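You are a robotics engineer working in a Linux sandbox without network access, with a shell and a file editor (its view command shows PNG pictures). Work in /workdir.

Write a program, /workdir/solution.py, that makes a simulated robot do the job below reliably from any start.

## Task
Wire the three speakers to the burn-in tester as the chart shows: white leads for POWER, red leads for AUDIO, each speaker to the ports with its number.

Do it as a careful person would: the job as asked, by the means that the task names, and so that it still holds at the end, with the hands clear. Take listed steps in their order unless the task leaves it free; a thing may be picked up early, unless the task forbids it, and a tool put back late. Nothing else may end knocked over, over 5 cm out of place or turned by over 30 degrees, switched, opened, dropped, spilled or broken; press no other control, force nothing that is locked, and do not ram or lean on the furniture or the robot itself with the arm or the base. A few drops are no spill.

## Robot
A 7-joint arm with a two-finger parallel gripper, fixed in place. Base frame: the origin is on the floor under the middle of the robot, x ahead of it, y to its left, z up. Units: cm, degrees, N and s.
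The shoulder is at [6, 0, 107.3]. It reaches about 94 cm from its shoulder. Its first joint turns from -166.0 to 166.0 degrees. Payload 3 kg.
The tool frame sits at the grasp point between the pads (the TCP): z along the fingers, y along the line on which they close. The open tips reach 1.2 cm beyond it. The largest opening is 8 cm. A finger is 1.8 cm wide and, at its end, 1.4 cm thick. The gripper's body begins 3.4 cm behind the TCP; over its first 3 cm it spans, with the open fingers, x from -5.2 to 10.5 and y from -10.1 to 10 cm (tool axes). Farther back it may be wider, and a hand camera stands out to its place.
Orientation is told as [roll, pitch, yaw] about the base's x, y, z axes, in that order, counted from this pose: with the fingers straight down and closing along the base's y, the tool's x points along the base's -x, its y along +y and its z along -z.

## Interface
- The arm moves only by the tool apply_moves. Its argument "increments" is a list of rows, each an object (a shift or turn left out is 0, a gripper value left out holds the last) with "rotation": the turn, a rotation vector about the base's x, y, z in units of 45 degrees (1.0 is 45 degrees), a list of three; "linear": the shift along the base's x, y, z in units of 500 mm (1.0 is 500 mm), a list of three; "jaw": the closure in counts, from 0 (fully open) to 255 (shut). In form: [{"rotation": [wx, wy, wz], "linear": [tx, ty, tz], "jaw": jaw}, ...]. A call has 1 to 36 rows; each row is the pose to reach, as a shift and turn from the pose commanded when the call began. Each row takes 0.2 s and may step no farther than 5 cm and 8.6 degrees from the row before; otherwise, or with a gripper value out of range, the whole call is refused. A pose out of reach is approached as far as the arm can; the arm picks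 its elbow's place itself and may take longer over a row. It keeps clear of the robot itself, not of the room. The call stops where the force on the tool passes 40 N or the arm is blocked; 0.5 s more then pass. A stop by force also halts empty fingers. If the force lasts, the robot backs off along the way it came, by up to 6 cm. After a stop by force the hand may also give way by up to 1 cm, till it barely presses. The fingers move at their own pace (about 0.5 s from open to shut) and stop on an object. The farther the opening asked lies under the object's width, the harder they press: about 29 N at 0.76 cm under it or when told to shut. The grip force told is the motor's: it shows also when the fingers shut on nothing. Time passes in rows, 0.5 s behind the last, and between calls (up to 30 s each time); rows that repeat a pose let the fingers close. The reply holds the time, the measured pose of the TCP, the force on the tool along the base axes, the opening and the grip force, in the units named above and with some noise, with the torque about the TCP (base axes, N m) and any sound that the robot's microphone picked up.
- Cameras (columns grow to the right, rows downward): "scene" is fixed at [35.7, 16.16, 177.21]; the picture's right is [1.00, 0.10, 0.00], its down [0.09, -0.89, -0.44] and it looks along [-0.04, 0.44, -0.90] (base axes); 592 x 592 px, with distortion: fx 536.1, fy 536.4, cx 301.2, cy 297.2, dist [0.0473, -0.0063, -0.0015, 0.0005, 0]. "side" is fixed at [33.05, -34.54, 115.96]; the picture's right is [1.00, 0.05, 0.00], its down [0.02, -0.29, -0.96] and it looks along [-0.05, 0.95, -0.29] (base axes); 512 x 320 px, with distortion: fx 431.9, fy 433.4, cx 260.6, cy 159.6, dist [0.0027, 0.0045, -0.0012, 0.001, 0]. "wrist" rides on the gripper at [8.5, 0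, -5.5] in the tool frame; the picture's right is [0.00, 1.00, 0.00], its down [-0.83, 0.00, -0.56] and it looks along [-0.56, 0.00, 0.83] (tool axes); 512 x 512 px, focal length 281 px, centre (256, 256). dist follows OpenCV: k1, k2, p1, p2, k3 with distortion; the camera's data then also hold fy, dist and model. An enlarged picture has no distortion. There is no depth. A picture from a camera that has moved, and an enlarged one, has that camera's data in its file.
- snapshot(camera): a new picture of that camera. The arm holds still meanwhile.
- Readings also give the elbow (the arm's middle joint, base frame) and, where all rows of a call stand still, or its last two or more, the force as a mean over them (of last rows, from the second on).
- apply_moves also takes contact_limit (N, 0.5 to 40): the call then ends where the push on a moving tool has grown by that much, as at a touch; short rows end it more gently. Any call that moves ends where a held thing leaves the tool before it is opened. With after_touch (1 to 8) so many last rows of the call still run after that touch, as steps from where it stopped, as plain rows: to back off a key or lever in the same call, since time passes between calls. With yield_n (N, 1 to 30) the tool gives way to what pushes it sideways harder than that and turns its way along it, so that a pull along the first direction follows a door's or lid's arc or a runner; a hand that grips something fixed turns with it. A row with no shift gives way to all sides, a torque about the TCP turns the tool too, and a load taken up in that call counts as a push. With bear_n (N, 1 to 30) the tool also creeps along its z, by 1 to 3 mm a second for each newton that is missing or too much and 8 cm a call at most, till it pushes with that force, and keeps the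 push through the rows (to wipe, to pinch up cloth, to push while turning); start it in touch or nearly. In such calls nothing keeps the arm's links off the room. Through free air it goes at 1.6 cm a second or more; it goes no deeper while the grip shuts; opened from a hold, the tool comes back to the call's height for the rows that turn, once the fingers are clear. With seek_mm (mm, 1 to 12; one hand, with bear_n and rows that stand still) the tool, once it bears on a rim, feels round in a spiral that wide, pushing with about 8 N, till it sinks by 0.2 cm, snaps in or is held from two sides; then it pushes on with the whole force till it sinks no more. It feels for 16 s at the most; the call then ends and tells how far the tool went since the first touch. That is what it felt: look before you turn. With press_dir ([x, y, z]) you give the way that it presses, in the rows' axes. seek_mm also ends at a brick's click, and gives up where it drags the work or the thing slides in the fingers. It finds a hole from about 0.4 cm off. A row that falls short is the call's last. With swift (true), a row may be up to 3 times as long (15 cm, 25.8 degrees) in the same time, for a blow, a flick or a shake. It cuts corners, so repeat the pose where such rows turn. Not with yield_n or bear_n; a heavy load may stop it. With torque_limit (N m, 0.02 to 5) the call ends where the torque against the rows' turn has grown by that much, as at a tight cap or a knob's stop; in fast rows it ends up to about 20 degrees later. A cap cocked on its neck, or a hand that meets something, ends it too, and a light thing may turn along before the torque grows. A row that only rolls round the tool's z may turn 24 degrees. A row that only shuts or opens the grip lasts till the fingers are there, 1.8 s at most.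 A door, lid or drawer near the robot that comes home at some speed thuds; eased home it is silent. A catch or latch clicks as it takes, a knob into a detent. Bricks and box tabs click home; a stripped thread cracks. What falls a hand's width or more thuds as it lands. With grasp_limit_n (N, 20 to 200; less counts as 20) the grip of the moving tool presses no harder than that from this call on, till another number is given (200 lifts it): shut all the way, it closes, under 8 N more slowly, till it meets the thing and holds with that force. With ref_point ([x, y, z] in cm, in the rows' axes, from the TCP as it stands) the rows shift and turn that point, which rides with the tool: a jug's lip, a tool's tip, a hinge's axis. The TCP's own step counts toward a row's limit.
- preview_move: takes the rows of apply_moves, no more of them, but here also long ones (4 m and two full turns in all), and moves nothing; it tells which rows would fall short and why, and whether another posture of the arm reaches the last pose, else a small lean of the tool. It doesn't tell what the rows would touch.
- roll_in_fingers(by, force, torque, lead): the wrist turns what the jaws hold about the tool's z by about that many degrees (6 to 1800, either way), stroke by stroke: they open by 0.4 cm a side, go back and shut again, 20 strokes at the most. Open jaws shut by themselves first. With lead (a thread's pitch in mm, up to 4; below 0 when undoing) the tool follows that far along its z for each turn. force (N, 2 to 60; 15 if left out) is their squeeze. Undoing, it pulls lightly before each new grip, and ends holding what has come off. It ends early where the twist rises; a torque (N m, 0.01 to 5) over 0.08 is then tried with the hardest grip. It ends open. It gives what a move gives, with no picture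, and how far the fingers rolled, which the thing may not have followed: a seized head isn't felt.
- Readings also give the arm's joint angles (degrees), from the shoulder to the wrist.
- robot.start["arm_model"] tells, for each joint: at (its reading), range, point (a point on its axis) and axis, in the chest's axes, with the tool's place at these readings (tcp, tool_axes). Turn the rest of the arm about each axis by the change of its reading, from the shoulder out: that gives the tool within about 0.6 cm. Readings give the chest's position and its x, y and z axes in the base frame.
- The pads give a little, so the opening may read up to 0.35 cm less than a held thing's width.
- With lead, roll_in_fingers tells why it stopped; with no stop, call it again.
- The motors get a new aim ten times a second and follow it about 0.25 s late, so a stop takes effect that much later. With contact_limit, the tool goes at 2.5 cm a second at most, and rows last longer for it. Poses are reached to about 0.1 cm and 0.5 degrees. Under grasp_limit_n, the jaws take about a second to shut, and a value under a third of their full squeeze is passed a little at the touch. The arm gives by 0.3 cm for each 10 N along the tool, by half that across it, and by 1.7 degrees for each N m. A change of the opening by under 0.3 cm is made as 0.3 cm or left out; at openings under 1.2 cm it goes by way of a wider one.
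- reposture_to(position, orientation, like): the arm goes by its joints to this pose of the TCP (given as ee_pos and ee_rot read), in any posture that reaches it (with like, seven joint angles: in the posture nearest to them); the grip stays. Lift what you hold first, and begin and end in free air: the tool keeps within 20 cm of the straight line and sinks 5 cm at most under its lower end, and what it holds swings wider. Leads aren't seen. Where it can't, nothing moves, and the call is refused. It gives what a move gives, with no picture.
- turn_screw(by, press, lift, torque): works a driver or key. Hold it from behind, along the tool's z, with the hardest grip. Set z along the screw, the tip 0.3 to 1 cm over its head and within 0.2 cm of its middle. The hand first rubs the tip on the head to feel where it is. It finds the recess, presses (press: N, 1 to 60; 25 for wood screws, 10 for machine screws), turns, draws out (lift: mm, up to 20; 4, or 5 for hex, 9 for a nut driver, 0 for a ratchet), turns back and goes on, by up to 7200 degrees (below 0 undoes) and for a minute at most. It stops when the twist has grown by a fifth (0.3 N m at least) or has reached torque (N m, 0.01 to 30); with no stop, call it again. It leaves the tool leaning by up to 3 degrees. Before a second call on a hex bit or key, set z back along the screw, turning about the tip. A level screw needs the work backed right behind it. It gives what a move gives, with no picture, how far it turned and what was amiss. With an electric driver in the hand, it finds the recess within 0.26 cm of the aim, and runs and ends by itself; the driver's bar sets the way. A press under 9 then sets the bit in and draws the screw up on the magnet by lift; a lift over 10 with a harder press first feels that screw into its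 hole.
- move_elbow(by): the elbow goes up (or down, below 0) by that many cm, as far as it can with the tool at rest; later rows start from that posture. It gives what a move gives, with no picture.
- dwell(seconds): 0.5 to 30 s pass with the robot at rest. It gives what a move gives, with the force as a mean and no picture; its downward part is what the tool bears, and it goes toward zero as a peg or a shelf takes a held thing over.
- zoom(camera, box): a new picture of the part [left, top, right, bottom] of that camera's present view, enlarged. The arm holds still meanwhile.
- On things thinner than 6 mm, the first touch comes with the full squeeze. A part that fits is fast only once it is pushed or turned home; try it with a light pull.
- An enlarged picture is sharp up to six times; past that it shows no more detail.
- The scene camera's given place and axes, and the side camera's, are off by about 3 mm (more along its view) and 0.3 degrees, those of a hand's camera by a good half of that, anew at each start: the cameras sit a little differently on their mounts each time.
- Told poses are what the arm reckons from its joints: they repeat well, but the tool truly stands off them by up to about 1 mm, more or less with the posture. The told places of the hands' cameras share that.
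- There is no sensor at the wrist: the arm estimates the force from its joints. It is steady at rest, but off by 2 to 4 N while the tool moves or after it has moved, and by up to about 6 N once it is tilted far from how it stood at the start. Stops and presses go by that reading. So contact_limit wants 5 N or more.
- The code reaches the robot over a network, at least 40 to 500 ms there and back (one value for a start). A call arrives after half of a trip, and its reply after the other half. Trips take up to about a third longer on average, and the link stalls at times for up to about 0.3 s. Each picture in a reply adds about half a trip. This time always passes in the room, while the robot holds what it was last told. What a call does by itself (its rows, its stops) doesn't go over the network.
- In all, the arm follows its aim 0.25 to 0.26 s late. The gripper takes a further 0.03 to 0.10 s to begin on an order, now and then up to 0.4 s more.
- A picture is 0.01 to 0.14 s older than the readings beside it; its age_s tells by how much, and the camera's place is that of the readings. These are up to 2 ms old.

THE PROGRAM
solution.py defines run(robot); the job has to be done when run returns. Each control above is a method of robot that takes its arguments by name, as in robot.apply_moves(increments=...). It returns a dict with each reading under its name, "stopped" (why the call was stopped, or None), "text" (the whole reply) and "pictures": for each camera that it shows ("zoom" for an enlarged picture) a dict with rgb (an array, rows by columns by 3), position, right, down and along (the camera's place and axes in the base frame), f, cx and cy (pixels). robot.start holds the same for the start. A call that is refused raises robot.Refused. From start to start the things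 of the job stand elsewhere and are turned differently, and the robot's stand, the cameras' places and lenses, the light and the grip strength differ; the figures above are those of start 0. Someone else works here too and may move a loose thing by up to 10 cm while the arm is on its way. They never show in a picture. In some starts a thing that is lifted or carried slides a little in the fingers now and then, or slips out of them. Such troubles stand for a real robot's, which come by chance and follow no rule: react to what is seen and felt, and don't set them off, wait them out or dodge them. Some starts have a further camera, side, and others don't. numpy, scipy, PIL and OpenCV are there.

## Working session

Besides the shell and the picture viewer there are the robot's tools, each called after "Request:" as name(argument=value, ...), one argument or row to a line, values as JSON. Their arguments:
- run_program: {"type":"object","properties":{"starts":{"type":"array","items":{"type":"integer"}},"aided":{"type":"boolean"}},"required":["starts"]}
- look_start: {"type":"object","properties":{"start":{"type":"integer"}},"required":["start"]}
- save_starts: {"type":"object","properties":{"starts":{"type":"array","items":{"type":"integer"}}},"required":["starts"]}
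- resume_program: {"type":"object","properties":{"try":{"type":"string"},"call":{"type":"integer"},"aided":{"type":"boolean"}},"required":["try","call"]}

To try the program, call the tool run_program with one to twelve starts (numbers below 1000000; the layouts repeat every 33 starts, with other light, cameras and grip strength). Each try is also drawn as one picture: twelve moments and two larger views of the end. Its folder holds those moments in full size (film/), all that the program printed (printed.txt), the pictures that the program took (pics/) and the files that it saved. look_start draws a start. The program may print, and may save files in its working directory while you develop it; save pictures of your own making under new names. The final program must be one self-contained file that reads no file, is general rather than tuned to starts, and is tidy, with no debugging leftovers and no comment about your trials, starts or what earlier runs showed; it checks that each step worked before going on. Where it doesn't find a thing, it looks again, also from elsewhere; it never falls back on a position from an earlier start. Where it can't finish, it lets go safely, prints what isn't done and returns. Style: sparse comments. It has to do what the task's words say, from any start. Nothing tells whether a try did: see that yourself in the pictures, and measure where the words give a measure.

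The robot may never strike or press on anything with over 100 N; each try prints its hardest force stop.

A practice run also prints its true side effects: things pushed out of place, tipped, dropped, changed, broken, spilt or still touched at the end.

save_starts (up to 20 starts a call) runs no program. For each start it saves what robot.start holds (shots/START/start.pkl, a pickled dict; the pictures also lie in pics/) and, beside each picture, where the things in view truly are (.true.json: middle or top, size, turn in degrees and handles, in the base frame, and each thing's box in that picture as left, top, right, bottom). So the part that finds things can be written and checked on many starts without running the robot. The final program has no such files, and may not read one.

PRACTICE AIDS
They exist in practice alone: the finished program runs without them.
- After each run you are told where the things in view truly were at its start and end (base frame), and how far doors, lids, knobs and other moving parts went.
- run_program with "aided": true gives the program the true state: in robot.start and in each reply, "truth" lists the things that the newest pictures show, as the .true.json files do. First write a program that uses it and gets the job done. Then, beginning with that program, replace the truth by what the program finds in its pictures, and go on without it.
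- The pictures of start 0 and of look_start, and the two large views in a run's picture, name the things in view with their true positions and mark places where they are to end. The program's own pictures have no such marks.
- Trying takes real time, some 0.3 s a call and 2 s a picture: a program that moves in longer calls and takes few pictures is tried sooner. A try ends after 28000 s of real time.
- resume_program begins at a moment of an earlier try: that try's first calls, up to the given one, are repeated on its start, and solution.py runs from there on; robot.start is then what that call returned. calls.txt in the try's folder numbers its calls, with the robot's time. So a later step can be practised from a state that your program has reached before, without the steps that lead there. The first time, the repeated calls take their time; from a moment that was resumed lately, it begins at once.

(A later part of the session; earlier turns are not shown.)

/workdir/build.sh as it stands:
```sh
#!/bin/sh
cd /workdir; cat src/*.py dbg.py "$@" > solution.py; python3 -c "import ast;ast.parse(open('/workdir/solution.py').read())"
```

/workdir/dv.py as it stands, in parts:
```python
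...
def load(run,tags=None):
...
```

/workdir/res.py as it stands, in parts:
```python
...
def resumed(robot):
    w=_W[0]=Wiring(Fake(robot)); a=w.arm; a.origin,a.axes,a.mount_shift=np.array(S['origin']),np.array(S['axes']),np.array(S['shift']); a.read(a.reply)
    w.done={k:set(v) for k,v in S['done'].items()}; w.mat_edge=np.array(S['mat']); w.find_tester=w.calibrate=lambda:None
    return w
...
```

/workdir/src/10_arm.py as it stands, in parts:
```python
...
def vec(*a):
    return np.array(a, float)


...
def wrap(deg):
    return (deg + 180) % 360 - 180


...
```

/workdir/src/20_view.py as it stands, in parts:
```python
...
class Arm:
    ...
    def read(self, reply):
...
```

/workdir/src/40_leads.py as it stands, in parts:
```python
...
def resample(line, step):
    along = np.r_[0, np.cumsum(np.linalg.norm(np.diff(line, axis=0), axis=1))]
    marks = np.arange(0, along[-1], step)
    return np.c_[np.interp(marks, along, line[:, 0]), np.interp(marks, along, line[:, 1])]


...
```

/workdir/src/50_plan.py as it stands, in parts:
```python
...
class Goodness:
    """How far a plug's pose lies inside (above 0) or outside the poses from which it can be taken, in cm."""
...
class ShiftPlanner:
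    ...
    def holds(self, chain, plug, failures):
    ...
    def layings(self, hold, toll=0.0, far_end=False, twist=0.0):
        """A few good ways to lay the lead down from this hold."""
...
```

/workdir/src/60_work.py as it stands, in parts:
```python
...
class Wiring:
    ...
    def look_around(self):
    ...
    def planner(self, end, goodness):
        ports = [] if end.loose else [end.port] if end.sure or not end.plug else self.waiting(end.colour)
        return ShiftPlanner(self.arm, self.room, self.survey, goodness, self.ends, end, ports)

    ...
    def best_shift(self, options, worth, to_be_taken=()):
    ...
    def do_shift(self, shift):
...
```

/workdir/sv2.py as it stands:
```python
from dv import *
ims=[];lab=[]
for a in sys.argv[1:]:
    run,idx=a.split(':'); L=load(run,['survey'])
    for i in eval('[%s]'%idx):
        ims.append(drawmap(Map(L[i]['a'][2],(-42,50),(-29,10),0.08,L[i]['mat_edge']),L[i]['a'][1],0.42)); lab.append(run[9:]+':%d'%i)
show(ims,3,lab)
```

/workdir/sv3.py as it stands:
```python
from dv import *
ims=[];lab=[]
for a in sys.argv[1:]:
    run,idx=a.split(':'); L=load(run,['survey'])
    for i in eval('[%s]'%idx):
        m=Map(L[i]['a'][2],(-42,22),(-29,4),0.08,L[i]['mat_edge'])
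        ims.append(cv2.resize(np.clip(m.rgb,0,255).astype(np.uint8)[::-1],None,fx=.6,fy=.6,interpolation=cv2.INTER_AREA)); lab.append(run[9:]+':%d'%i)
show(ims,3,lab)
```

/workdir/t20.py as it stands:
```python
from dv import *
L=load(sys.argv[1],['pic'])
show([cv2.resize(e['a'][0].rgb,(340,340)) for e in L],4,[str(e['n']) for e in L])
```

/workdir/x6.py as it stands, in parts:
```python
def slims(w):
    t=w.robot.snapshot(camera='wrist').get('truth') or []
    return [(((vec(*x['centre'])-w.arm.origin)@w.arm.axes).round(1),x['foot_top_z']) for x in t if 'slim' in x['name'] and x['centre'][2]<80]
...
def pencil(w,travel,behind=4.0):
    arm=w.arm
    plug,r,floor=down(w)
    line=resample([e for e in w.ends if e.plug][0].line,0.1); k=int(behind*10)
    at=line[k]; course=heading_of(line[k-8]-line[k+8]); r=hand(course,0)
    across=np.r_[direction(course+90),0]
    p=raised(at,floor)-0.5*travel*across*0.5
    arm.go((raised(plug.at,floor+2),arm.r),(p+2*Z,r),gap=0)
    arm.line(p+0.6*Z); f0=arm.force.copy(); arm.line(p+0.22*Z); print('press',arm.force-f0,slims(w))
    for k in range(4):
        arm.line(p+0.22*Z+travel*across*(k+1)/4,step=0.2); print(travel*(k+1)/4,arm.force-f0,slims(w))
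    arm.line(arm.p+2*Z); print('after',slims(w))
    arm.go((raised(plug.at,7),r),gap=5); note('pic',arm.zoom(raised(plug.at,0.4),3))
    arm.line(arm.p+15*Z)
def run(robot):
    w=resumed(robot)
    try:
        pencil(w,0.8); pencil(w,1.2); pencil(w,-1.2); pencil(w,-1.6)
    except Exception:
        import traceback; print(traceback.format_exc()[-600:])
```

Request:
resume_program(
  try="034_start179",
  call=498,
  aided=true,
)

```text
start 179: the program ran to its end; ended at 842 s after 117 calls; force stops 1, the hardest at 40 N; side effects: none; picture: runs/039_start179/film.png
truly, at the start (base frame, cm): white power lead middle [65.0, 35.8, 74.2]; wide white plug middle [62.7, 50.8, 74.4], turned 9.0 degrees; slim white plug middle [66.9, 20.9, 74.4], turned -173.0 degrees; red audio lead middle [53.2, 6.3, 74.2]; red plug middle [54.1, 21.7, 74.5], turned -3.0 degrees; red plug middle [52.3, -9.1, 74.5], turned 177.0 degrees; white power lead middle [50.9, 33.9, 74.2]; wide white plug middle [50.8, 49.1, 74.4], turned 0.0 degrees; slim white plug middle [50.9, 18.9, 74.4], turned -180.0 degrees; red audio lead middle [58.6, 1.9, 74.2]; red plug middle [58.1, 17.3, 74.5], turned 2.0 degrees; red plug middle [59.1, -13.5, 74.5], turned -178.0 degrees; white power lead middle [65.8, 42.3, 74.2]; wide white plug middle [62.6, 57.1, 74.4], turned 13.0 degrees; slim white plug middle [68.8, 27.6, 74.4], turned -168.0 degrees; red audio lead middle [60.6, 11.9, 74.2]
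truly, at the end (base frame, cm): white power lead middle [67.2, 19.3, 77.9]; wide white plug middle [73.1, 27.8, 77.0], turned -88.0 degrees; slim white plug middle [73.0, 14.7, 83.7], turned -90.0 degrees; red audio lead middle [65.5, 20.7, 80.0]; red plug middle [73.4, 15.5, 77.0], turned -90.0 degrees; red plug middle [73.3, 22.1, 83.8], turned -90.0 degrees; white power lead middle [65.0, 37.0, 79.4]; wide white plug middle [73.1, 37.1, 77.0], turned -89.0 degrees; slim white plug middle [73.0, 37.1, 83.8], turned -90.0 degrees; red audio lead middle [67.1, 28.9, 79.1]; red plug middle [73.3, 20.1, 77.0], turned -90.0 degrees; red plug middle [73.3, 33.3, 83.8], turned -90.0 degrees; white power lead middle [59.2, 33.2, 76.2]; wide white plug middle [73.0, 32.4, 77.0], turned -87.0 degrees; slim white plug middle [50.7, 42.5, 74.6], turned -13.0 degrees; red audio lead middle [64.9, 10.5, 79.7]
before [(array([-27.3, -14.4,   0.6]), [74.0, 75.3])] 1.1913573089455474
press [ 1.19 -1.5   8.4 ] [(array([-23.4, -15.6,   0.6]), [74.0, 75.3])]
0.2 [ 4.2   0.29 16.8 ] [(array([-23.4, -15.6,   0.6]), [74.0, 75.3])]
0.4 [ 3.73  7.79 22.9 ] [(array([-23.5, -15.7,   0.6]), [74.0, 75.3])]
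0.6000000000000001 [ 4.36 16.69 28.4 ] [(array([-23.5, -15.8,   0.6]), [74.0, 75.3])]
0.8 [-0.5  0.7 -1.5] [(array([-23.6, -15.8,   0.6]), [74.0, 75.3])]
after [(array([-23.5, -15.8,   2.6]), [76.0, 77.3])]
before [(array([-24.6, -16.2,   0.7]), [74.0, 75.4])] 1.1813573089455423
press [-1.41 -1.8  -1.2 ] [(array([-20.8, -17.3,   0.8]), [74.1, 75.5])]
0.3 [ 1.   1.1 -1.1] [(array([-20.9, -17.7,   0.7]), [74.0, 75.4])]
0.6 [0.4 1.4 0. ] [(array([-21. , -17.9,   0.8]), [74.1, 75.5])]
0.8999999999999999 [ 1.5   0.19 -0.6 ] [(array([-21.1, -18.1,   0.8]), [74.1, 75.5])]
1.2 [ 1.9  -0.11 -0.1 ] [(array([-21.2, -18.5,   0.8]), [74.0, 75.5])]
after [(array([-21.1, -18.5,   2.8]), [76.1, 77.5])]
before [(array([-22.2, -19.2,   0.6]), [74.0, 75.3])] 1.1813573089455423
press [ 1.  -1.2  3.3] [(array([-18.5, -20.3,   0.6]), [74.0, 75.3])]
-0.3 [ 0.58 -5.2   5.5 ] [(array([-18.4, -20.1,   0.6]), [74.0, 75.3])]
-0.6 [-0.82 -5.9   5.9 ] [(array([-18.4, -19.7,   0.6]), [74.0, 75.3])]
-0.8999999999999999 [ -0.53 -10.    11.  ] [(array([-18.4, -19.5,   0.6]), [74.0, 75.3])]
-1.2 [ -1.94 -11.29  13.1 ] [(array([-18.3, -19.2,   0.6]), [74.0, 75.3])]
after [(array([-17.9, -18.9,   1.9]), [75.3, 76.6])]
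before [(array([-19.3, -19.4,   0.6]), [74.0, 75.3])] 1.1713573089455371
press [1.4 0.2 0.7] [(array([-15.5, -20.7,   0.7]), [74.1, 75.3])]
-0.4 [-1.1 -0.4  0.5] [(array([-15.5, -20.3,   0.7]), [74.1, 75.4])]
-0.8 [-0.4 -0.4 -0.7] [(array([-15.4, -20. ,   0.7]), [74.1, 75.4])]
-1.2000000000000002 [ 0.7  0.3 -0.8] [(array([-15.4, -19.5,   0.7]), [74.1, 75.3])]
-1.6 [-0.7  0.6 -1.3] [(array([-15.3, -19.2,   0.8]), [74.2, 75.5])]
after [(array([-15.3, -19.2,   2.8]), [76.1, 77.4])]
```

```bash
cd /workdir; python3 t20.py 039_start179
```

```text
(no output)
```

View /workdir/v/a.png

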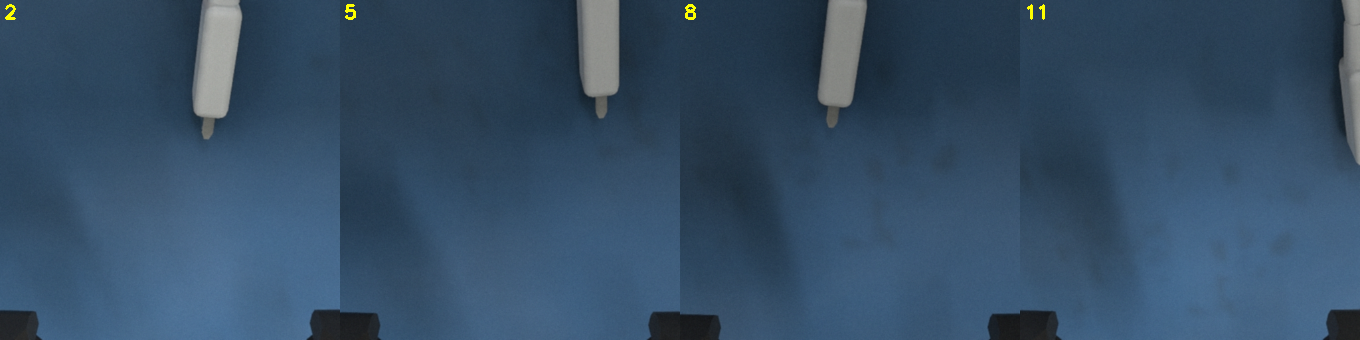

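```bash
cd /workdir; sed -i 's/    arm.go((raised(plug.at,floor+2),arm.r),(p+2\*Z,r),gap=0)/    arm.go((raised(plug.at,floor+2),arm.r),(p+2*Z,r)); arm.grip(0)/; s/arm.go((raised(plug.at,7),r),gap=5); note(.pic.,arm.zoom(raised(plug.at,0.4),3))/arm.go((raised(plug.at,7),r),gap=5); note("pic",arm.zoom(raised(plug.at,0.4),2))/' x6.py; ./build.sh res.py x6.py
```

```text
(no output)
```

Request:
resume_program(
  try="034_start179",
  call=498,
  aided=true,
)

```text
start 179: the program ran to its end; ended at 849 s after 121 calls; force stops 0; side effects: none; picture: runs/040_start179/film.png
truly, at the start (base frame, cm): white power lead middle [65.0, 35.8, 74.2]; wide white plug middle [62.7, 50.8, 74.4], turned 9.0 degrees; slim white plug middle [66.9, 20.9, 74.4], turned -173.0 degrees; red audio lead middle [53.2, 6.3, 74.2]; red plug middle [54.1, 21.7, 74.5], turned -3.0 degrees; red plug middle [52.3, -9.1, 74.5], turned 177.0 degrees; white power lead middle [50.9, 33.9, 74.2]; wide white plug middle [50.8, 49.1, 74.4], turned 0.0 degrees; slim white plug middle [50.9, 18.9, 74.4], turned -180.0 degrees; red audio lead middle [58.6, 1.9, 74.2]; red plug middle [58.1, 17.3, 74.5], turned 2.0 degrees; red plug middle [59.1, -13.5, 74.5], turned -178.0 degrees; white power lead middle [65.8, 42.3, 74.2]; wide white plug middle [62.6, 57.1, 74.4], turned 13.0 degrees; slim white plug middle [68.8, 27.6, 74.4], turned -168.0 degrees; red audio lead middle [60.6, 11.9, 74.2]
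truly, at the end (base frame, cm): white power lead middle [67.2, 19.3, 77.9]; wide white plug middle [73.1, 27.8, 77.0], turned -88.0 degrees; slim white plug middle [73.0, 14.7, 83.7], turned -90.0 degrees; red audio lead middle [65.5, 20.7, 80.0]; red plug middle [73.4, 15.5, 77.0], turned -90.0 degrees; red plug middle [73.3, 22.1, 83.8], turned -90.0 degrees; white power lead middle [65.0, 37.0, 79.4]; wide white plug middle [73.1, 37.1, 77.0], turned -89.0 degrees; slim white plug middle [73.0, 37.1, 83.8], turned -90.0 degrees; red audio lead middle [67.0, 28.9, 79.1]; red plug middle [73.3, 20.1, 77.0], turned -90.0 degrees; red plug middle [73.3, 33.3, 83.8], turned -90.0 degrees; white power lead middle [61.5, 38.8, 75.5]; wide white plug middle [73.0, 32.5, 77.0], turned -90.0 degrees; slim white plug middle [58.2, 51.9, 74.6], turned -30.0 degrees; red audio lead middle [64.9, 10.5, 79.7]
before [(array([-27.3, -14.4,   0.6]), [74.0, 75.3])] 1.1513573089455411
press [1.1 0.7 2.7] [(array([-27.3, -14.5,   0.8]), [73.8, 75.8])]
0.2 [1.51 4.29 7.  ] [(array([-27.3, -14.5,   0.8]), [73.8, 75.9])]
0.4 [ 1.43  9.3  10.5 ] [(array([-27.3, -14.6,   0.9]), [73.7, 76.1])]
0.6000000000000001 [ 4.64 10.78 13.8 ] [(array([-27.3, -14.7,   0.9]), [73.7, 76.1])]
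0.8 [ 5.64 12.38 16.7 ] [(array([-27.3, -14.8,   0.9]), [73.7, 76.1])]
after [(array([-28.1, -17.1,   0.6]), [74.0, 75.3])]
before [(array([-28.1, -17.1,   0.6]), [74.0, 75.3])] 1.1913573089455474
press [ 1.5  -1.21  3.9 ] [(array([-28. , -17.1,   1. ]), [73.7, 76.2])]
0.3 [1.02 5.1  5.9 ] [(array([-28. , -17.1,   1. ]), [73.7, 76.2])]
0.6 [1.83 7.59 8.8 ] [(array([-28. , -17.2,   1. ]), [73.7, 76.3])]
0.8999999999999999 [1.43 8.7  7.9 ] [(array([-28. , -17.6,   1. ]), [73.7, 76.3])]
1.2 [ 0.34 11.   11.4 ] [(array([-28. , -17.8,   1. ]), [73.7, 76.3])]
after [(array([-28.1, -19.5,   0.7]), [74.0, 75.5])]
before [(array([-28.1, -19.2,   0.7]), [74.0, 75.4])] 1.1913573089455474
press [-0.8 -0.4  2.8] [(array([-28.1, -19.1,   0.6]), [73.9, 75.2])]
-0.3 [ 0.18 -4.6   5.9 ] [(array([-28.2, -18.9,   0.6]), [73.9, 75.2])]
-0.6 [-2.12 -5.79  6.5 ] [(array([-28.2, -18.7,   0.6]), [73.9, 75.2])]
-0.8999999999999999 [  1.26 -11.    12.4 ] [(array([-28.3, -18.3,   0.6]), [73.9, 75.2])]
-1.2 [  3.56 -12.71  15.5 ] [(array([-28.3, -18.2,   0.6]), [73.9, 75.2])]
after [(array([-28. , -18.4,   0.7]), [74.0, 75.4])]
before [(array([-28. , -18.4,   0.7]), [74.0, 75.4])] 1.1813573089455423
press [ 0.59 -1.5   2.2 ] [(array([-28. , -18.4,   0.9]), [73.7, 76.2])]
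-0.4 [ 0.28 -5.5   7.4 ] [(array([-28. , -18.4,   1. ]), [73.7, 76.2])]
-0.8 [-0.62 -6.2   8.  ] [(array([-28.1, -17.9,   1. ]), [73.7, 76.3])]
-1.2000000000000002 [ -1.04 -10.5   13.1 ] [(array([-28.1, -17.7,   1. ]), [73.7, 76.3])]
-1.6 [ -1.34 -10.8   13.5 ] [(array([-28.1, -17.1,   1. ]), [73.7, 76.3])]
after [(array([-27.9, -16.2,   0.6]), [74.0, 75.3])]
```

```bash
cd /workdir; python3 sv3.py 034_start194:11,13,18,22,27,28,29,31,33,37,39,44
```

```text
(no output)
```

View /workdir/v/a.png

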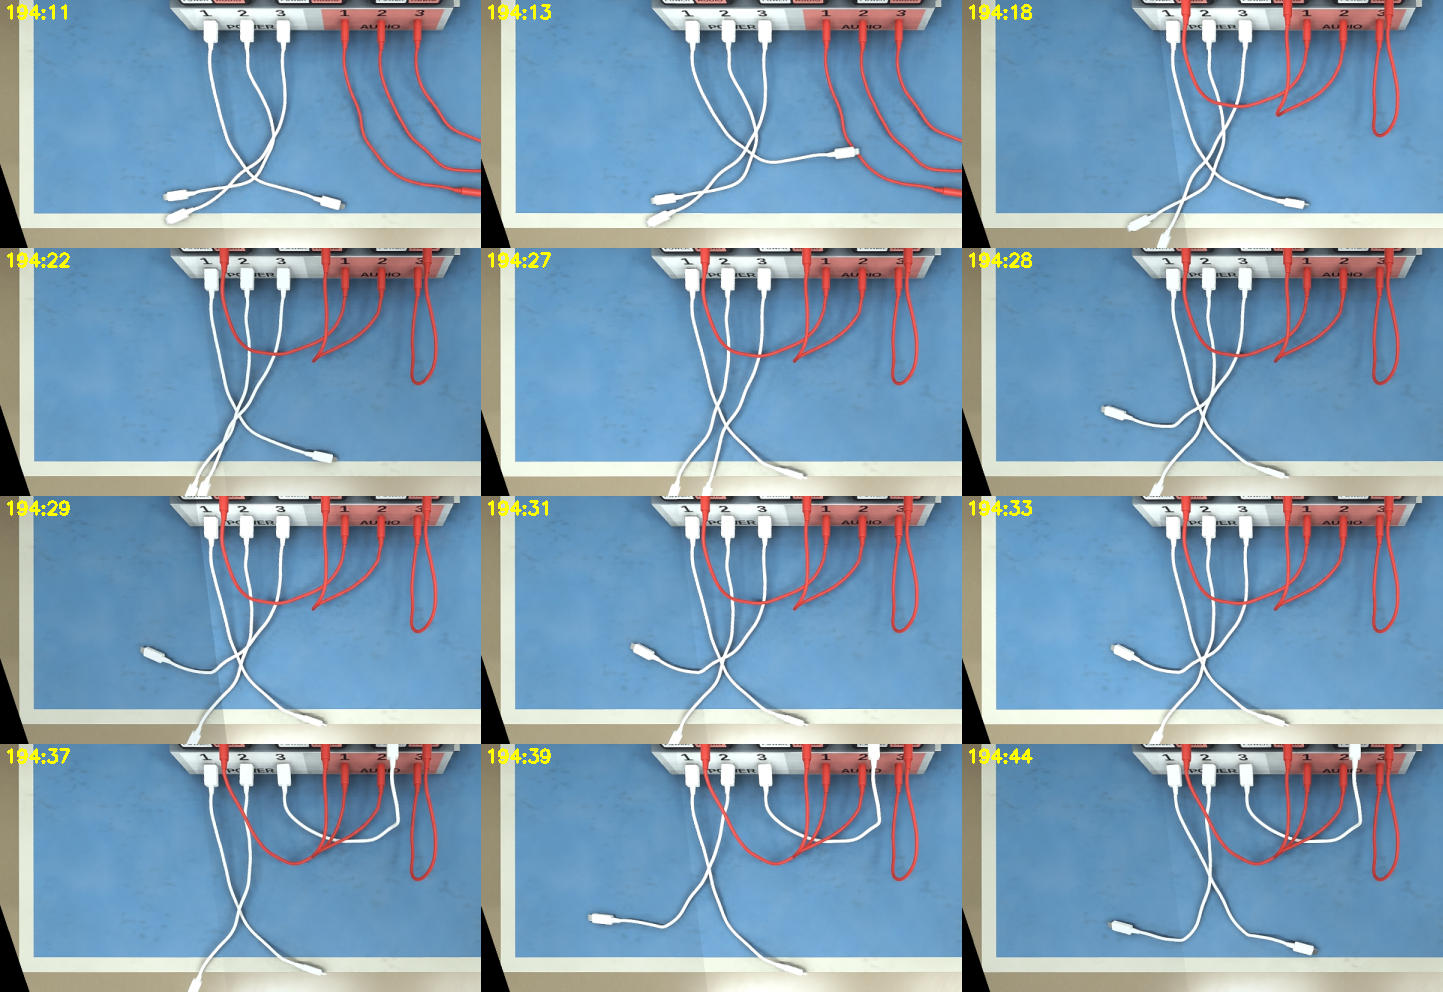

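```bash
cd /workdir; sed -n '/^2[0-9][0-9] t/p;/^3[0-9][0-9] t/p' runs/034_start194/log.txt | grep -v "push\|hole\|held\|inhand" | cut -c1-150 | sed -n '75,150p'; python3 - <<'E'
s=open('x6.py').read()
s=s[:s.index('def run(robot)')]+'''
def relay(w,goal,heading):
    arm=w.arm; w.look_around(); end=[e for e in w.ends if e.plug][0]
    pl=w.planner(end,Goodness(arm,w.room,w.survey,'speaker'))
    pl.depth=10-np.linalg.norm(pl.shapes[:,0]-goal,axis=1)*2-abs(wrap(pl.headings-heading))/10
    shift=w.best_shift([s for h in pl.holds(resample(end.line,1.0),end.plug,[]) for s in pl.layings(h)],90)
    w.check_flat=lambda e:print('width',arm.width)
    w.do_shift(shift); print(shift.hold.link,shift.outcome.at,shift.outcome.heading,slims(w))
def run(robot):
    w=resumed(robot)
    try:
        relay(w,vec(10,-17),-80); relay(w,vec(2,-24),-130); relay(w,vec(-20,-7),25); relay(w,vec(8,-8),-35); w.look_around()
    except Exception:
        import traceback; print(traceback.format_exc()[-600:])
'''
open('x6.py','w').write(s)
E
./build.sh res.py x6.py
```

```text
328 t624 trouble the plug does not lie flat None
329 t630 survey s1@[-18. -23.]:2 s2@[-18. -25.]:2 s0@[  2. -14.]:30
330 t630 crossing [-12.6  -21.71] 0.72
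331 t630 crossing [ -5.56 -13.59] 0.00
332 t630 crossing [ -6.77 -18.97] -0.07
333 t630 crossing [ -8.99 -18.27] -0.26
334 t630 shift 2.53 {'cost': np.float64(0.3571938775510204), 'link': 0, 'at': array([  1.91, -14.37]), 'course': np.float64(335.0095295395324), 'flip'
335 t644 gripped cable [  1.91 -14.43   1.26] 0.70
336 t662 survey s0@[  2. -23.]:5 s1@[-18. -25.]:0 ?2@:0
337 t662 crossing [ -8.51 -18.8 ] 0.26
338 t662 crossing [ -9.64 -17.4 ] 5.73
339 t662 crossing [-12.6  -22.67] 5.99
340 t662 crossing [ -7.12 -13.33] 0.65
341 t662 job slim [  2.24 -23.14] -101 0 0.00 43.90 -10 4.9
342 t666 port tester 0 0.30
343 t666 port tester 1 -0.00
344 t666 port tester 2 0.06
345 t666 port tester 3 -0.07
346 t666 port tester 4 0.09
347 t666 port tester 5 0.11
348 t666 port speaker 3 0.11
349 t666 port speaker 4 0.13
350 t666 port speaker 5 0.30
351 t666 shift 6.80 {'cost': np.float64(0.3571938775510204), 'link': 0, 'at': array([  2.24, -23.14]), 'course': np.float64(235.38963243610647), 'flip
352 t680 gripped cable [  2.22 -23.16   1.24] 0.70
353 t680 trouble the plug does not lie flat None
354 t686 survey s0@[  3. -23.]:11 s1@[-18. -26.]:1 ?2@:0
355 t686 crossing [ -8.26 -18.18] 0.00
356 t686 crossing [ -9.12 -16.83] 5.21
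357 t686 crossing [-12.63 -22.72] 8.66
358 t686 crossing [ -6.97 -13.36] 4.99
359 t686 shift 3.57 {'cost': np.float64(-0.44000000000000006), 'link': 0, 'at': array([  2.98, -22.91]), 'course': np.float64(246.2457285073881), 'fli
360 t700 gripped cable [  2.94 -22.91   1.25] 1.29
361 t716 survey s0@[  3. -20.]:5 ?1@:0 ?2@:0
362 t716 crossing [ -9.57 -17.43] 2.08
363 t716 crossing [ -9.5 -17.5] 0.72
364 t716 crossing [-12.82 -23.  ] 0.00
365 t716 job slim [  2.95 -19.9 ] -81 0 0.00 5.70 -10 5.6
366 t726 close (array([ 0.61, -0.02]), 1)
367 t733 gripped slim [  2.85 -20.07   1.48] 0.70
368 t733 trouble the plug does not lie flat None
369 t740 survey s0@[  3. -20.]:10 ?1@:0 ?2@:0
370 t740 crossing [ -9.51 -17.43] 2.60
371 t740 crossing [ -9.64 -17.28] 0.52
372 t740 crossing [-12.62 -22.79] 5.08
373 t740 crossing [ -9.29 -16.87] 0.00
374 t740 shift 0.72 {'cost': np.float64(-0.44000000000000006), 'link': 0, 'at': array([  3.01, -20.04]), 'course': np.float64(280.5877049553384), 'fli
375 t755 gripped cable [  3.08 -20.07   1.23] 0.74
376 t772 survey s0@[  1. -24.]:3 ?1@:0 ?2@:0
377 t772 crossing [-10.44 -18.  ] 0.00
378 t772 crossing [-10.27 -18.25] 5.73
379 t772 crossing [-10.72 -18.78] 0.00
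380 t776 port tester 0 0.28
381 t776 port tester 1 -0.07
382 t776 port tester 2 0.08
383 t776 port tester 3 -0.09
384 t776 port tester 4 0.03
385 t776 port tester 5 0.12
386 t776 port speaker 3 0.11
387 t776 port speaker 4 0.03
388 t776 port speaker 5 0.34
389 t776 shift 6.51 {'cost': np.float64(0.7599999999999999), 'link': 4, 'at': array([ -2.87, -22.96]), 'course': np.float64(250.27434997682667), 'flip
390 t790 gripped cable [ -2.97 -22.97   1.27] 0.26
391 t807 survey s0@[  0. -18.]:4 ?1@:0 ?2@:0
392 t807 crossing [-11.15 -18.39] 10.61
393 t807 crossing [-10.3  -19.36] 10.87
394 t811 port tester 0 0.32
395 t811 port tester 1 0.01
396 t811 port tester 2 0.06
397 t811 port tester 3 -0.10
398 t811 port tester 4 0.08
399 t811 port tester 5 0.05
```

Request:
resume_program(
  try="034_start179",
  call=498,
  aided=true,
)

```text
start 179: the program ran to its end; ended at 868 s after 73 calls; force stops 0; side effects: none; picture: runs/041_start179/film.png
truly, at the start (base frame, cm): white power lead middle [65.0, 35.8, 74.2]; wide white plug middle [62.7, 50.8, 74.4], turned 9.0 degrees; slim white plug middle [66.9, 20.9, 74.4], turned -173.0 degrees; red audio lead middle [53.2, 6.3, 74.2]; red plug middle [54.1, 21.7, 74.5], turned -3.0 degrees; red plug middle [52.3, -9.1, 74.5], turned 177.0 degrees; white power lead middle [50.9, 33.9, 74.2]; wide white plug middle [50.8, 49.1, 74.4], turned 0.0 degrees; slim white plug middle [50.9, 18.9, 74.4], turned -180.0 degrees; red audio lead middle [58.6, 1.9, 74.2]; red plug middle [58.1, 17.3, 74.5], turned 2.0 degrees; red plug middle [59.1, -13.5, 74.5], turned -178.0 degrees; white power lead middle [65.8, 42.3, 74.2]; wide white plug middle [62.6, 57.1, 74.4], turned 13.0 degrees; slim white plug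 middle [68.8, 27.6, 74.4], turned -168.0 degrees; red audio lead middle [60.6, 11.9, 74.2]
truly, at the end (base frame, cm): white power lead middle [67.2, 19.2, 78.0]; wide white plug middle [73.1, 27.8, 77.0], turned -87.0 degrees; slim white plug middle [73.0, 14.7, 83.7], turned -90.0 degrees; red audio lead middle [65.7, 20.7, 79.3]; red plug middle [73.4, 15.5, 77.0], turned -90.0 degrees; red plug middle [73.3, 22.1, 83.8], turned -90.0 degrees; white power lead middle [65.7, 37.8, 77.9]; wide white plug middle [73.1, 37.1, 77.0], turned -89.0 degrees; slim white plug middle [73.0, 37.1, 83.8], turned -90.0 degrees; red audio lead middle [67.5, 29.1, 79.2]; red plug middle [73.3, 20.1, 77.0], turned -90.0 degrees; red plug middle [73.3, 33.3, 83.8], turned -90.0 degrees; white power lead middle [62.1, 27.7, 76.4]; wide white plug middle [73.0, 32.5, 77.0], turned -89.0 degrees; slim white plug middle [61.6, 16.1, 74.6], turned -147.0 degrees; red audio lead middle [64.9, 10.5, 79.7]
8 [  8.24 -17.15] -82.00000000000004 [(array([  7.9, -18.5,   0.5]), [74.0, 75.0])]
width 1.16
0 [  5.51 -22.16] -95.99999999999991 [(array([  5.7, -22.1,   0.6]), [74.0, 75.1])]
10 [-23.41  -8.03] 40.00000000000003 [(array([-26.2, -12.3,   0.6]), [74.0, 75.3])]
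8 [  7.65 -10.83] -54.0 [(array([  7.9, -12.9,   0.6]), [74.0, 75.3])]
```

```bash
cd /workdir; python3 sv3.py 041_start179:0,1,2,3,4
```

```text
(no output)
```

View /workdir/v/a.png

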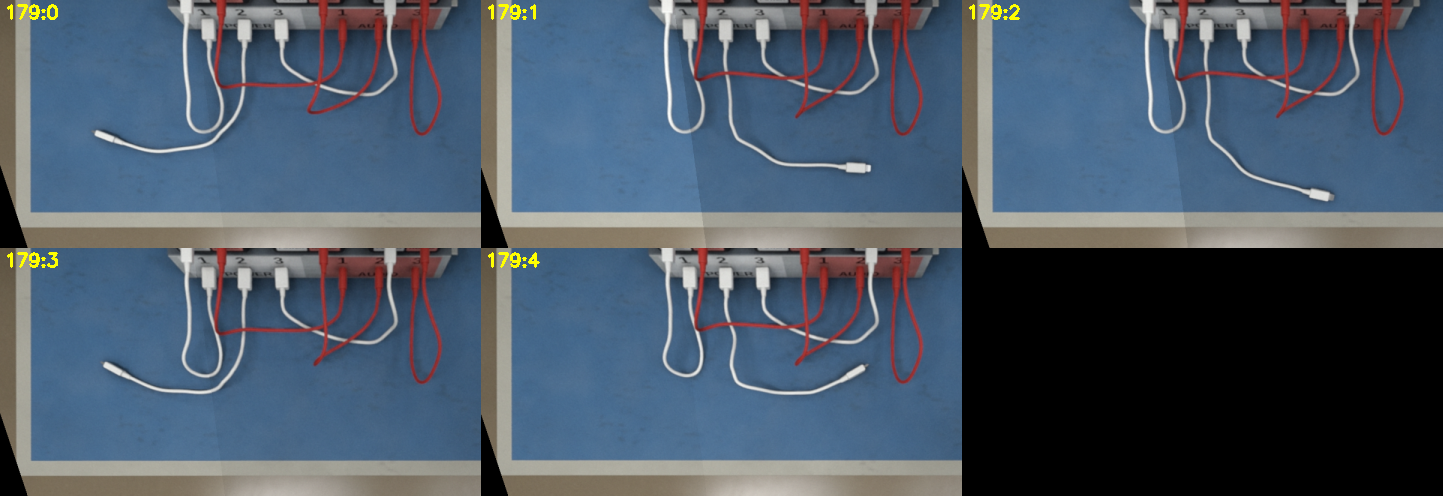

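```bash
cd /workdir; cat > t21.py <<'E'
from dv import *
run,a,b=sys.argv[1],int(sys.argv[2]),int(sys.argv[3]); k=-1
for e in load(run,['survey','job','shift','trouble','rake']):
    if e['tag']=='survey':
        k+=1
        if a<=k<=b: print('\n#%d'%k,' '.join('%s%s@%s/%s:%.0f'%(d['plug']['kind'][0] if d['plug'] else '?','' if d['port'] is None else d['port'],d['plug']['at'].round() if d['plug'] else '',round(d['plug']['heading']) if d['plug'] else '',d['margin']) for d in e['a'][1]),end=' ')
    elif a<=k<=b:
        x=e['a']
        if e['tag']=='job': print('J(%s%d cr%.2f st%.0f b%.0f)'%(x[0][0],x[3],x[4],x[5],x[7]),end=' ')
        elif e['tag']=='shift': print('SH(c%.0f l%d at%s>%s/%.0f)'%(x[0],x[1]['link'],x[1]['at'].round(),x[3].round(),wrap(x[4])),end=' ')
        else: print(e['tag'],x,end=' ')
E
python3 t21.py 034_start176 12 21; python3 t21.py 034_start196 8 15;  python3 t21.py 034_start194 27 44; python3 t21.py 034_start167 15 21
```

```text
#12 s2@[-21. -23.]/109:1 ?1@/:0 r4@[ 27. -19.]/-101:17 r5@[ 28. -16.]/-70:17 J(r4 cr1.41 st12 b0) J(r5 cr0.69 st5 b6) SH(c2 l0 at[-21. -23.]>[-22. -19.]/96) 
#13 s2@[-22. -19.]/90:1 ?1@/:0 r4@[ 27. -19.]/-101:17 r5@[ 28. -16.]/-70:17 J(r4 cr1.42 st12 b0) J(r5 cr0.68 st5 b6) SH(c4 l0 at[-22. -19.]>[-26. -15.]/96) 
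#14 s2@[-26. -15.]/92:2 ?1@/:0 r5@[ 28. -16.]/-70:16 r4@[ 27. -19.]/-101:16 J(r5 cr0.68 st6 b6) J(r4 cr1.40 st12 b0) SH(c1 l0 at[-26. -15.]>[-26. -15.]/96) 
#15 s2@[-26. -15.]/91:4 ?1@/:0 r4@[ 27. -19.]/-101:17 r5@[ 28. -16.]/-70:17 J(r4 cr1.42 st12 b0) J(r5 cr0.70 st6 b6) SH(c2 l4 at[-22. -15.]>[-24. -17.]/96) 
#16 s2@[-24. -17.]/89:3 ?1@/:0 r4@[ 27. -19.]/-101:17 r5@[ 28. -16.]/-70:17 J(r4 cr1.39 st12 b0) J(r5 cr0.67 st5 b6) SH(c1 l0 at[-24. -17.]>[-24. -17.]/96) 
#17 s2@[-24. -17.]/90:3 ?1@/:0 r4@[ 27. -19.]/-101:17 r5@[ 28. -16.]/-70:17 J(r4 cr1.41 st12 b0) J(r5 cr0.70 st6 b6) SH(c2 l4 at[-20. -17.]>[-24. -17.]/96) 
#18 s2@[-24. -17.]/90:3 ?1@/:0 r4@[ 27. -19.]/-101:17 r5@[ 28. -16.]/-70:17 J(r4 cr1.41 st12 b0) J(r5 cr0.67 st5 b6) SH(c3 l7 at[-17. -17.]>[-24. -17.]/96) 
#19 s2@[-24. -16.]/85:2 ?1@/:0 r4@[ 27. -19.]/-100:18 r5@[ 29. -16.]/-69:18 J(r4 cr1.40 st11 b0) J(r5 cr0.46 st4 b3) SH(c5 l0 at[ 29. -16.]>[ 29. -11.]/-54) 
#20 s2@[-24. -16.]/85:3 ?1@/:0 r4@[ 26. -22.]/-108:30 r5@[ 29. -11.]/-52:29 J(r4 cr0.00 st12 b0) J(r5 cr0.00 st5 b0) 
#21 s2@[-24. -16.]/85:2 ?1@/:0 r4@[ 26. -22.]/-108:30 J(r4 cr0.00 st13 b0) SH(c9 l4 at[ -7. -24.]>[  4. -15.]/-40) 
#8 s1@[-27. -21.]/106:30 s0@[-33. -15.]/88:30 s2@[-20. -21.]/89:30 r5@[35. -9.]/-64:30 r@[ 26. -14.]/-96:21 r4@[ 27. -19.]/-92:21 J(r3 cr0.77 st4 b3) SH(c9 l4 at[ 32. -10.]>[31. -8.]/-54) 
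#9 s1@[-27. -21.]/107:30 s0@[-33. -15.]/88:30 s2@[-20. -21.]/90:30 r5@[31. -8.]/-50:29 r4@[ 27. -18.]/-92:30 r@[ 26. -14.]/-96:30 r@[-4. -9.]/79:30 J(r3 cr0.84 st4 b9) J(r3 cr0.88 stinf b9) SH(c7 l0 at[31. -8.]>[31. -8.]/-54) 
#10 s0@[-33. -15.]/88:30 s1@[-27. -21.]/107:30 s2@[-20. -21.]/89:30 r5@[31. -8.]/-47:30 r4@[ 27. -18.]/-92:24 r@[ 26. -14.]/-96:24 J(r3 cr0.74 st4 b9) SH(c9 l4 at[ 28. -10.]>[31. -8.]/-54) 
#11 s1@[-27. -21.]/106:30 s0@[-33. -15.]/88:30 s2@[-20. -21.]/90:30 r5@[31. -8.]/-49:30 r@[ 26. -14.]/-96:21 r4@[ 27. -18.]/-92:21 J(r3 cr0.79 st4 b6) SH(c10 l0 at[31. -8.]>[31. -8.]/-54) 
#12 s0@[-33. -15.]/88:30 s2@[-20. -21.]/89:30 s1@[-27. -21.]/106:30 r5@[31. -8.]/-47:30 r4@[ 27. -18.]/-92:21 r@[ 26. -14.]/-96:21 J(r3 cr0.78 st4 b9) SH(c12 l4 at[ 28. -11.]>[31. -8.]/-54) 
#13 s1@[-27. -21.]/107:30 s2@[-20. -21.]/90:30 s0@[-33. -15.]/88:30 r5@[31. -8.]/-49:30 r4@[ 27. -18.]/-92:22 r@[ 26. -14.]/-96:22 J(r3 cr0.79 st4 b9) SH(c13 l0 at[31. -8.]>[31. -8.]/-54) 
#14 s0@[-33. -15.]/88:30 s2@[-20. -21.]/90:30 s1@[-27. -21.]/106:30 r5@[31. -8.]/-50:30 r4@[ 27. -19.]/-92:22 r@[ 26. -14.]/-96:22 J(r3 cr0.82 st4 b9) SH(c14 l0 at[ 26. -14.]>[  0. -17.]/105) 
#15 s1@[-27. -21.]/107:30 s2@[-20. -21.]/89:30 s0@[-33. -15.]/88:30 r5@[ 33. -11.]/-57:21 r@[30. -9.]/-75:17 r4@[ 27. -19.]/-88:17 r@[  1. -17.]/101:21 J(r3 cr0.00 st3 b0) J(r3 cr0.00 st7 b0) 
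#27 ?0@/:0 ?1@/:0 ?2@/:0 SH(c9 l4 at[-11. -23.]>[-19. -19.]/82) 
#28 s2@[-22. -18.]/72:2 s0@[ -1. -26.]/-108:4 ?1@/:0 SH(c3 l0 at[-22. -18.]>[-21. -17.]/82) trouble ['the arm did not get where it was sent', 'stopped in row 5: the held thing left the tool; the commanded pose is now the measured one'] 
#29 s2@[-22. -17.]/67:2 s0@[ -1. -26.]/-109:4 ?1@/:0 J(s0 cr0.00 stinf b4) SH(c4 l4 at[-18. -19.]>[-21. -17.]/82) 
#30 s2@[-20. -18.]/67:3 s0@[ -1. -26.]/-108:9 ?1@/:0 J(s0 cr0.00 stinf b6) SH(c4 l6 at[-15. -20.]>[-21. -17.]/82) 
#31 s2@[-20. -17.]/62:2 s0@[ -1. -26.]/-109:10 ?1@/:0 J(s0 cr0.00 stinf b6) SH(c5 l0 at[-20. -17.]>[-21. -17.]/82) 
#32 s2@[-20. -17.]/67:2 s0@[ -1. -26.]/-109:9 ?1@/:0 J(s0 cr0.00 stinf b6) SH(c7 l6 at[-15. -20.]>[-21. -17.]/82) 
#33 s2@[-20. -17.]/62:3 s0@[ -1. -26.]/-109:10 ?1@/:0 J(s0 cr0.00 stinf b6) SH(c6 l0 at[-20. -17.]>[-21. -17.]/82) trouble ['the plug does not lie flat', None] 
#34 s2@[-21. -17.]/62:2 s0@[ -1. -26.]/-108:10 ?1@/:0 SH(c1 l0 at[-21. -17.]>[-17. -17.]/54) trouble ['the arm did not get where it was sent', "stopped in row 14: the force on the tool changed by as much as was asked; the commanded pose now lies on the row's line, as far along as the tool got"] 
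#35 s2@[-18. -18.]/64:2 ?0@/:0 ?1@/:0 SH(c8 l4 at[-15. -20.]>[-19. -19.]/82) 
#36 s2@[-19. -19.]/73:5 ?0@/:0 ?1@/:0 J(s2 cr0.00 st1 b0) 
#37 ?0@/:0 ?1@/:0 SH(c3 l4 at[-13. -23.]>[-20. -19.]/40) 
#38 s0@[-23. -19.]/76:1 ?1@/:0 SH(c0 l0 at[-23. -19.]>[-26. -19.]/68) 
#39 s0@[-26. -19.]/86:0 ?1@/:0 SH(c0 l0 at[-26. -19.]>[-26. -19.]/68) 
#40 s0@[-26. -19.]/86:1 ?1@/:0 SH(c2 l6 at[-20. -20.]>[-25. -17.]/82) 
#41 s0@[-24. -18.]/71:0 ?1@/:0 SH(c3 l7 at[-17. -20.]>[-23. -17.]/68) 
#42 s0@[-22. -19.]/72:1 ?1@/:0 SH(c3 l7 at[-15. -21.]>[-21. -17.]/54) 
#43 s0@[-22. -21.]/79:1 ?1@/:0 SH(c3 l4 at[ -6. -23.]>[  3. -19.]/-40) trouble ['the arm did not get where it was sent', "stopped in row 9: the force on the tool changed by as much as was asked; the commanded pose now lies on the row's line, as far along as the tool got"] 
#44 s0@[  4. -23.]/-106:3 s1@[-21. -20.]/76:3 SH(c2 l0 at[  4. -23.]>[ -0. -19.]/-68) trouble ['the plug does not lie flat', None] 
#15 r@[ 20. -10.]/-9:0 r3@[ 23. -17.]/-103:27 ?5@/:0 J(r3 cr0.93 st2 b0) SH(c4 l6 at[ 17. -15.]>[ 17. -19.]/-68) 
#16 r@[ 20. -10.]/-9:0 r3@[ 20. -24.]/-116:29 ?5@/:0 J(r3 cr0.00 st14 b0) 
#17 r@[ 20. -10.]/-9:0 ?5@/:0 SH(c41 l8 at[ 25. -14.]>[ 30. -17.]/-82) trouble ['the fingers missed the lead', None] 
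#18 r@[20. -9.]/-10:0 ?5@/:0 SH(c42 l5 at[ 21. -13.]>[ 28. -19.]/-82) trouble ['the arm did not get where it was sent', "stopped in row 5: the force on the tool changed by as much as was asked; the commanded pose now lies on the row's line, as far along as the tool got"] 
#19 r@[21. -8.]/-12:0 ?5@/:0 SH(c12 l10 at[ 23. -15.]>[ 32. -15.]/-82) 
#20 r@[ 20. -10.]/-20:0 ?5@/:0 SH(c13 l0 at[ 20. -10.]>[  2. -19.]/40) 
#21 r5@[  4. -17.]/40:14 J(r5 cr0.00 st1 b0) 
```

```bash
cd /workdir; python3 sv2.py 034_start176:12,13,14,16,19,21 034_start196:8,9,10 034_start167:17,18,19
```

```text
(no output)
```

View /workdir/v/a.png

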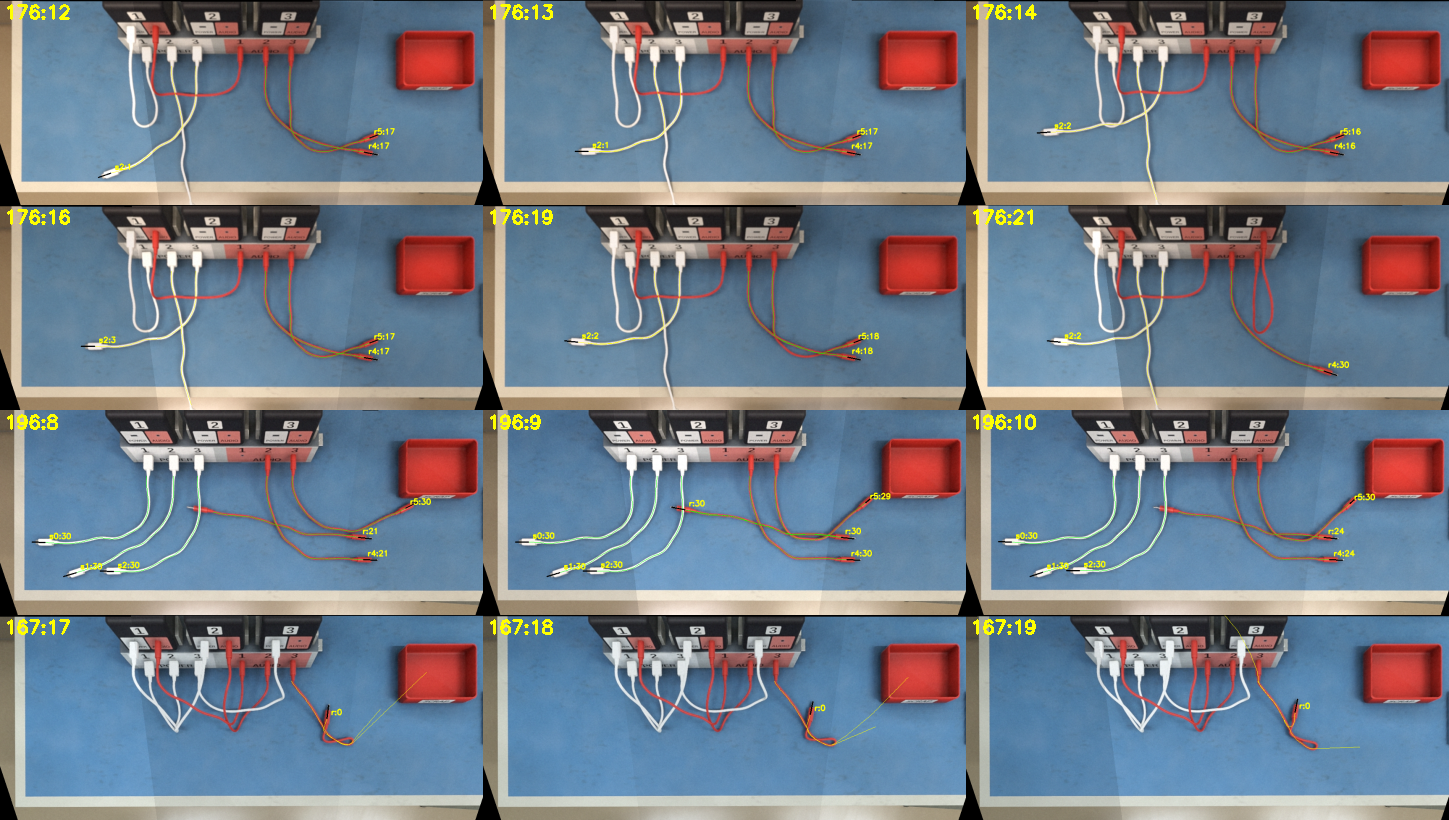

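```bash
cd /workdir; for s in 167 176 196 194 179; do echo == $s; grep -n -i "40 N\|passed\|blocked\|force stop" runs/034_start$s/log.txt | cut -c1-260; done; cat runs/034_start167/calls.txt | grep -i -v "apply_moves$\|zoom$\|reposture_to$\|snapshot$" | head; grep -h "trouble" runs/034_start{167,176,196,179,174}/log.txt | cut -c1-200
```

```text
== 167
195:194 t453 trouble the arm did not get where it was sent stopped in row 14: the force on the tool passed its limit at 54 N (the readings are from after the stop); the commanded pose is now the measured one
== 176
== 196
== 194
== 179
350:349 t808 trouble the fingers missed the lead stopped in row 1: the force on the tool passed its limit at 40 N (the readings are from after the stop); the commanded pose is now the measured one
140 t292 trouble the plug is no longer where it was seen None
150 t319 trouble the fingers came down on something stopped in row 4: the force on the tool changed by as much as was asked; the commanded pose now lies on the row's line, as far along as the tool got
194 t453 trouble the arm did not get where it was sent stopped in row 14: the force on the tool passed its limit at 54 N (the readings are from after the stop); the commanded pose is now the measured 
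387 t860 trouble the fingers missed the lead None
403 t903 trouble the arm did not get where it was sent stopped in row 5: the force on the tool changed by as much as was asked; the commanded pose now lies on the row's line, as far along as the tool 
47 t92 trouble the arm did not get where it was sent stopped in row 8: the held thing left the tool; the commanded pose is now the measured one
294 t619 trouble the plug does not lie flat None
336 t732 trouble the plug does not lie flat None
340 t763 trouble the arm did not get where it was sent stopped in row 14: the force on the tool changed by as much as was asked; the commanded pose now lies on the row's line, as far along as the tool
345 t786 trouble the plug does not lie flat None
349 t808 trouble the fingers missed the lead stopped in row 1: the force on the tool passed its limit at 40 N (the readings are from after the stop); the commanded pose is now the measured one
354 t828 trouble the plug does not lie flat None
366 t912 trouble the plug does not lie flat None
378 t994 trouble the plug does not lie flat None
394 t1108 trouble the plug does not lie flat None
418 t1275 trouble the plug does not lie flat None
434 t1387 trouble the plug does not lie flat None
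450 t1496 trouble the plug does not lie flat None
462 t1579 trouble the plug does not lie flat None
60 t109 trouble the fingers came down on something stopped in row 3: the force on the tool changed by as much as was asked; the commanded pose now lies on the row's line, as far along as the tool got
87 t166 trouble the fingers came down on something stopped in row 3: the force on the tool changed by as much as was asked; the commanded pose now lies on the row's line, as far along as the tool got
151 t272 trouble the fingers came down on something stopped in row 2: the force on the tool changed by as much as was asked; the commanded pose now lies on the row's line, as far along as the tool got
163 t292 trouble the fingers came down on something stopped in row 4: the force on the tool changed by as much as was asked; the commanded pose now lies on the row's line, as far along as the tool got
```

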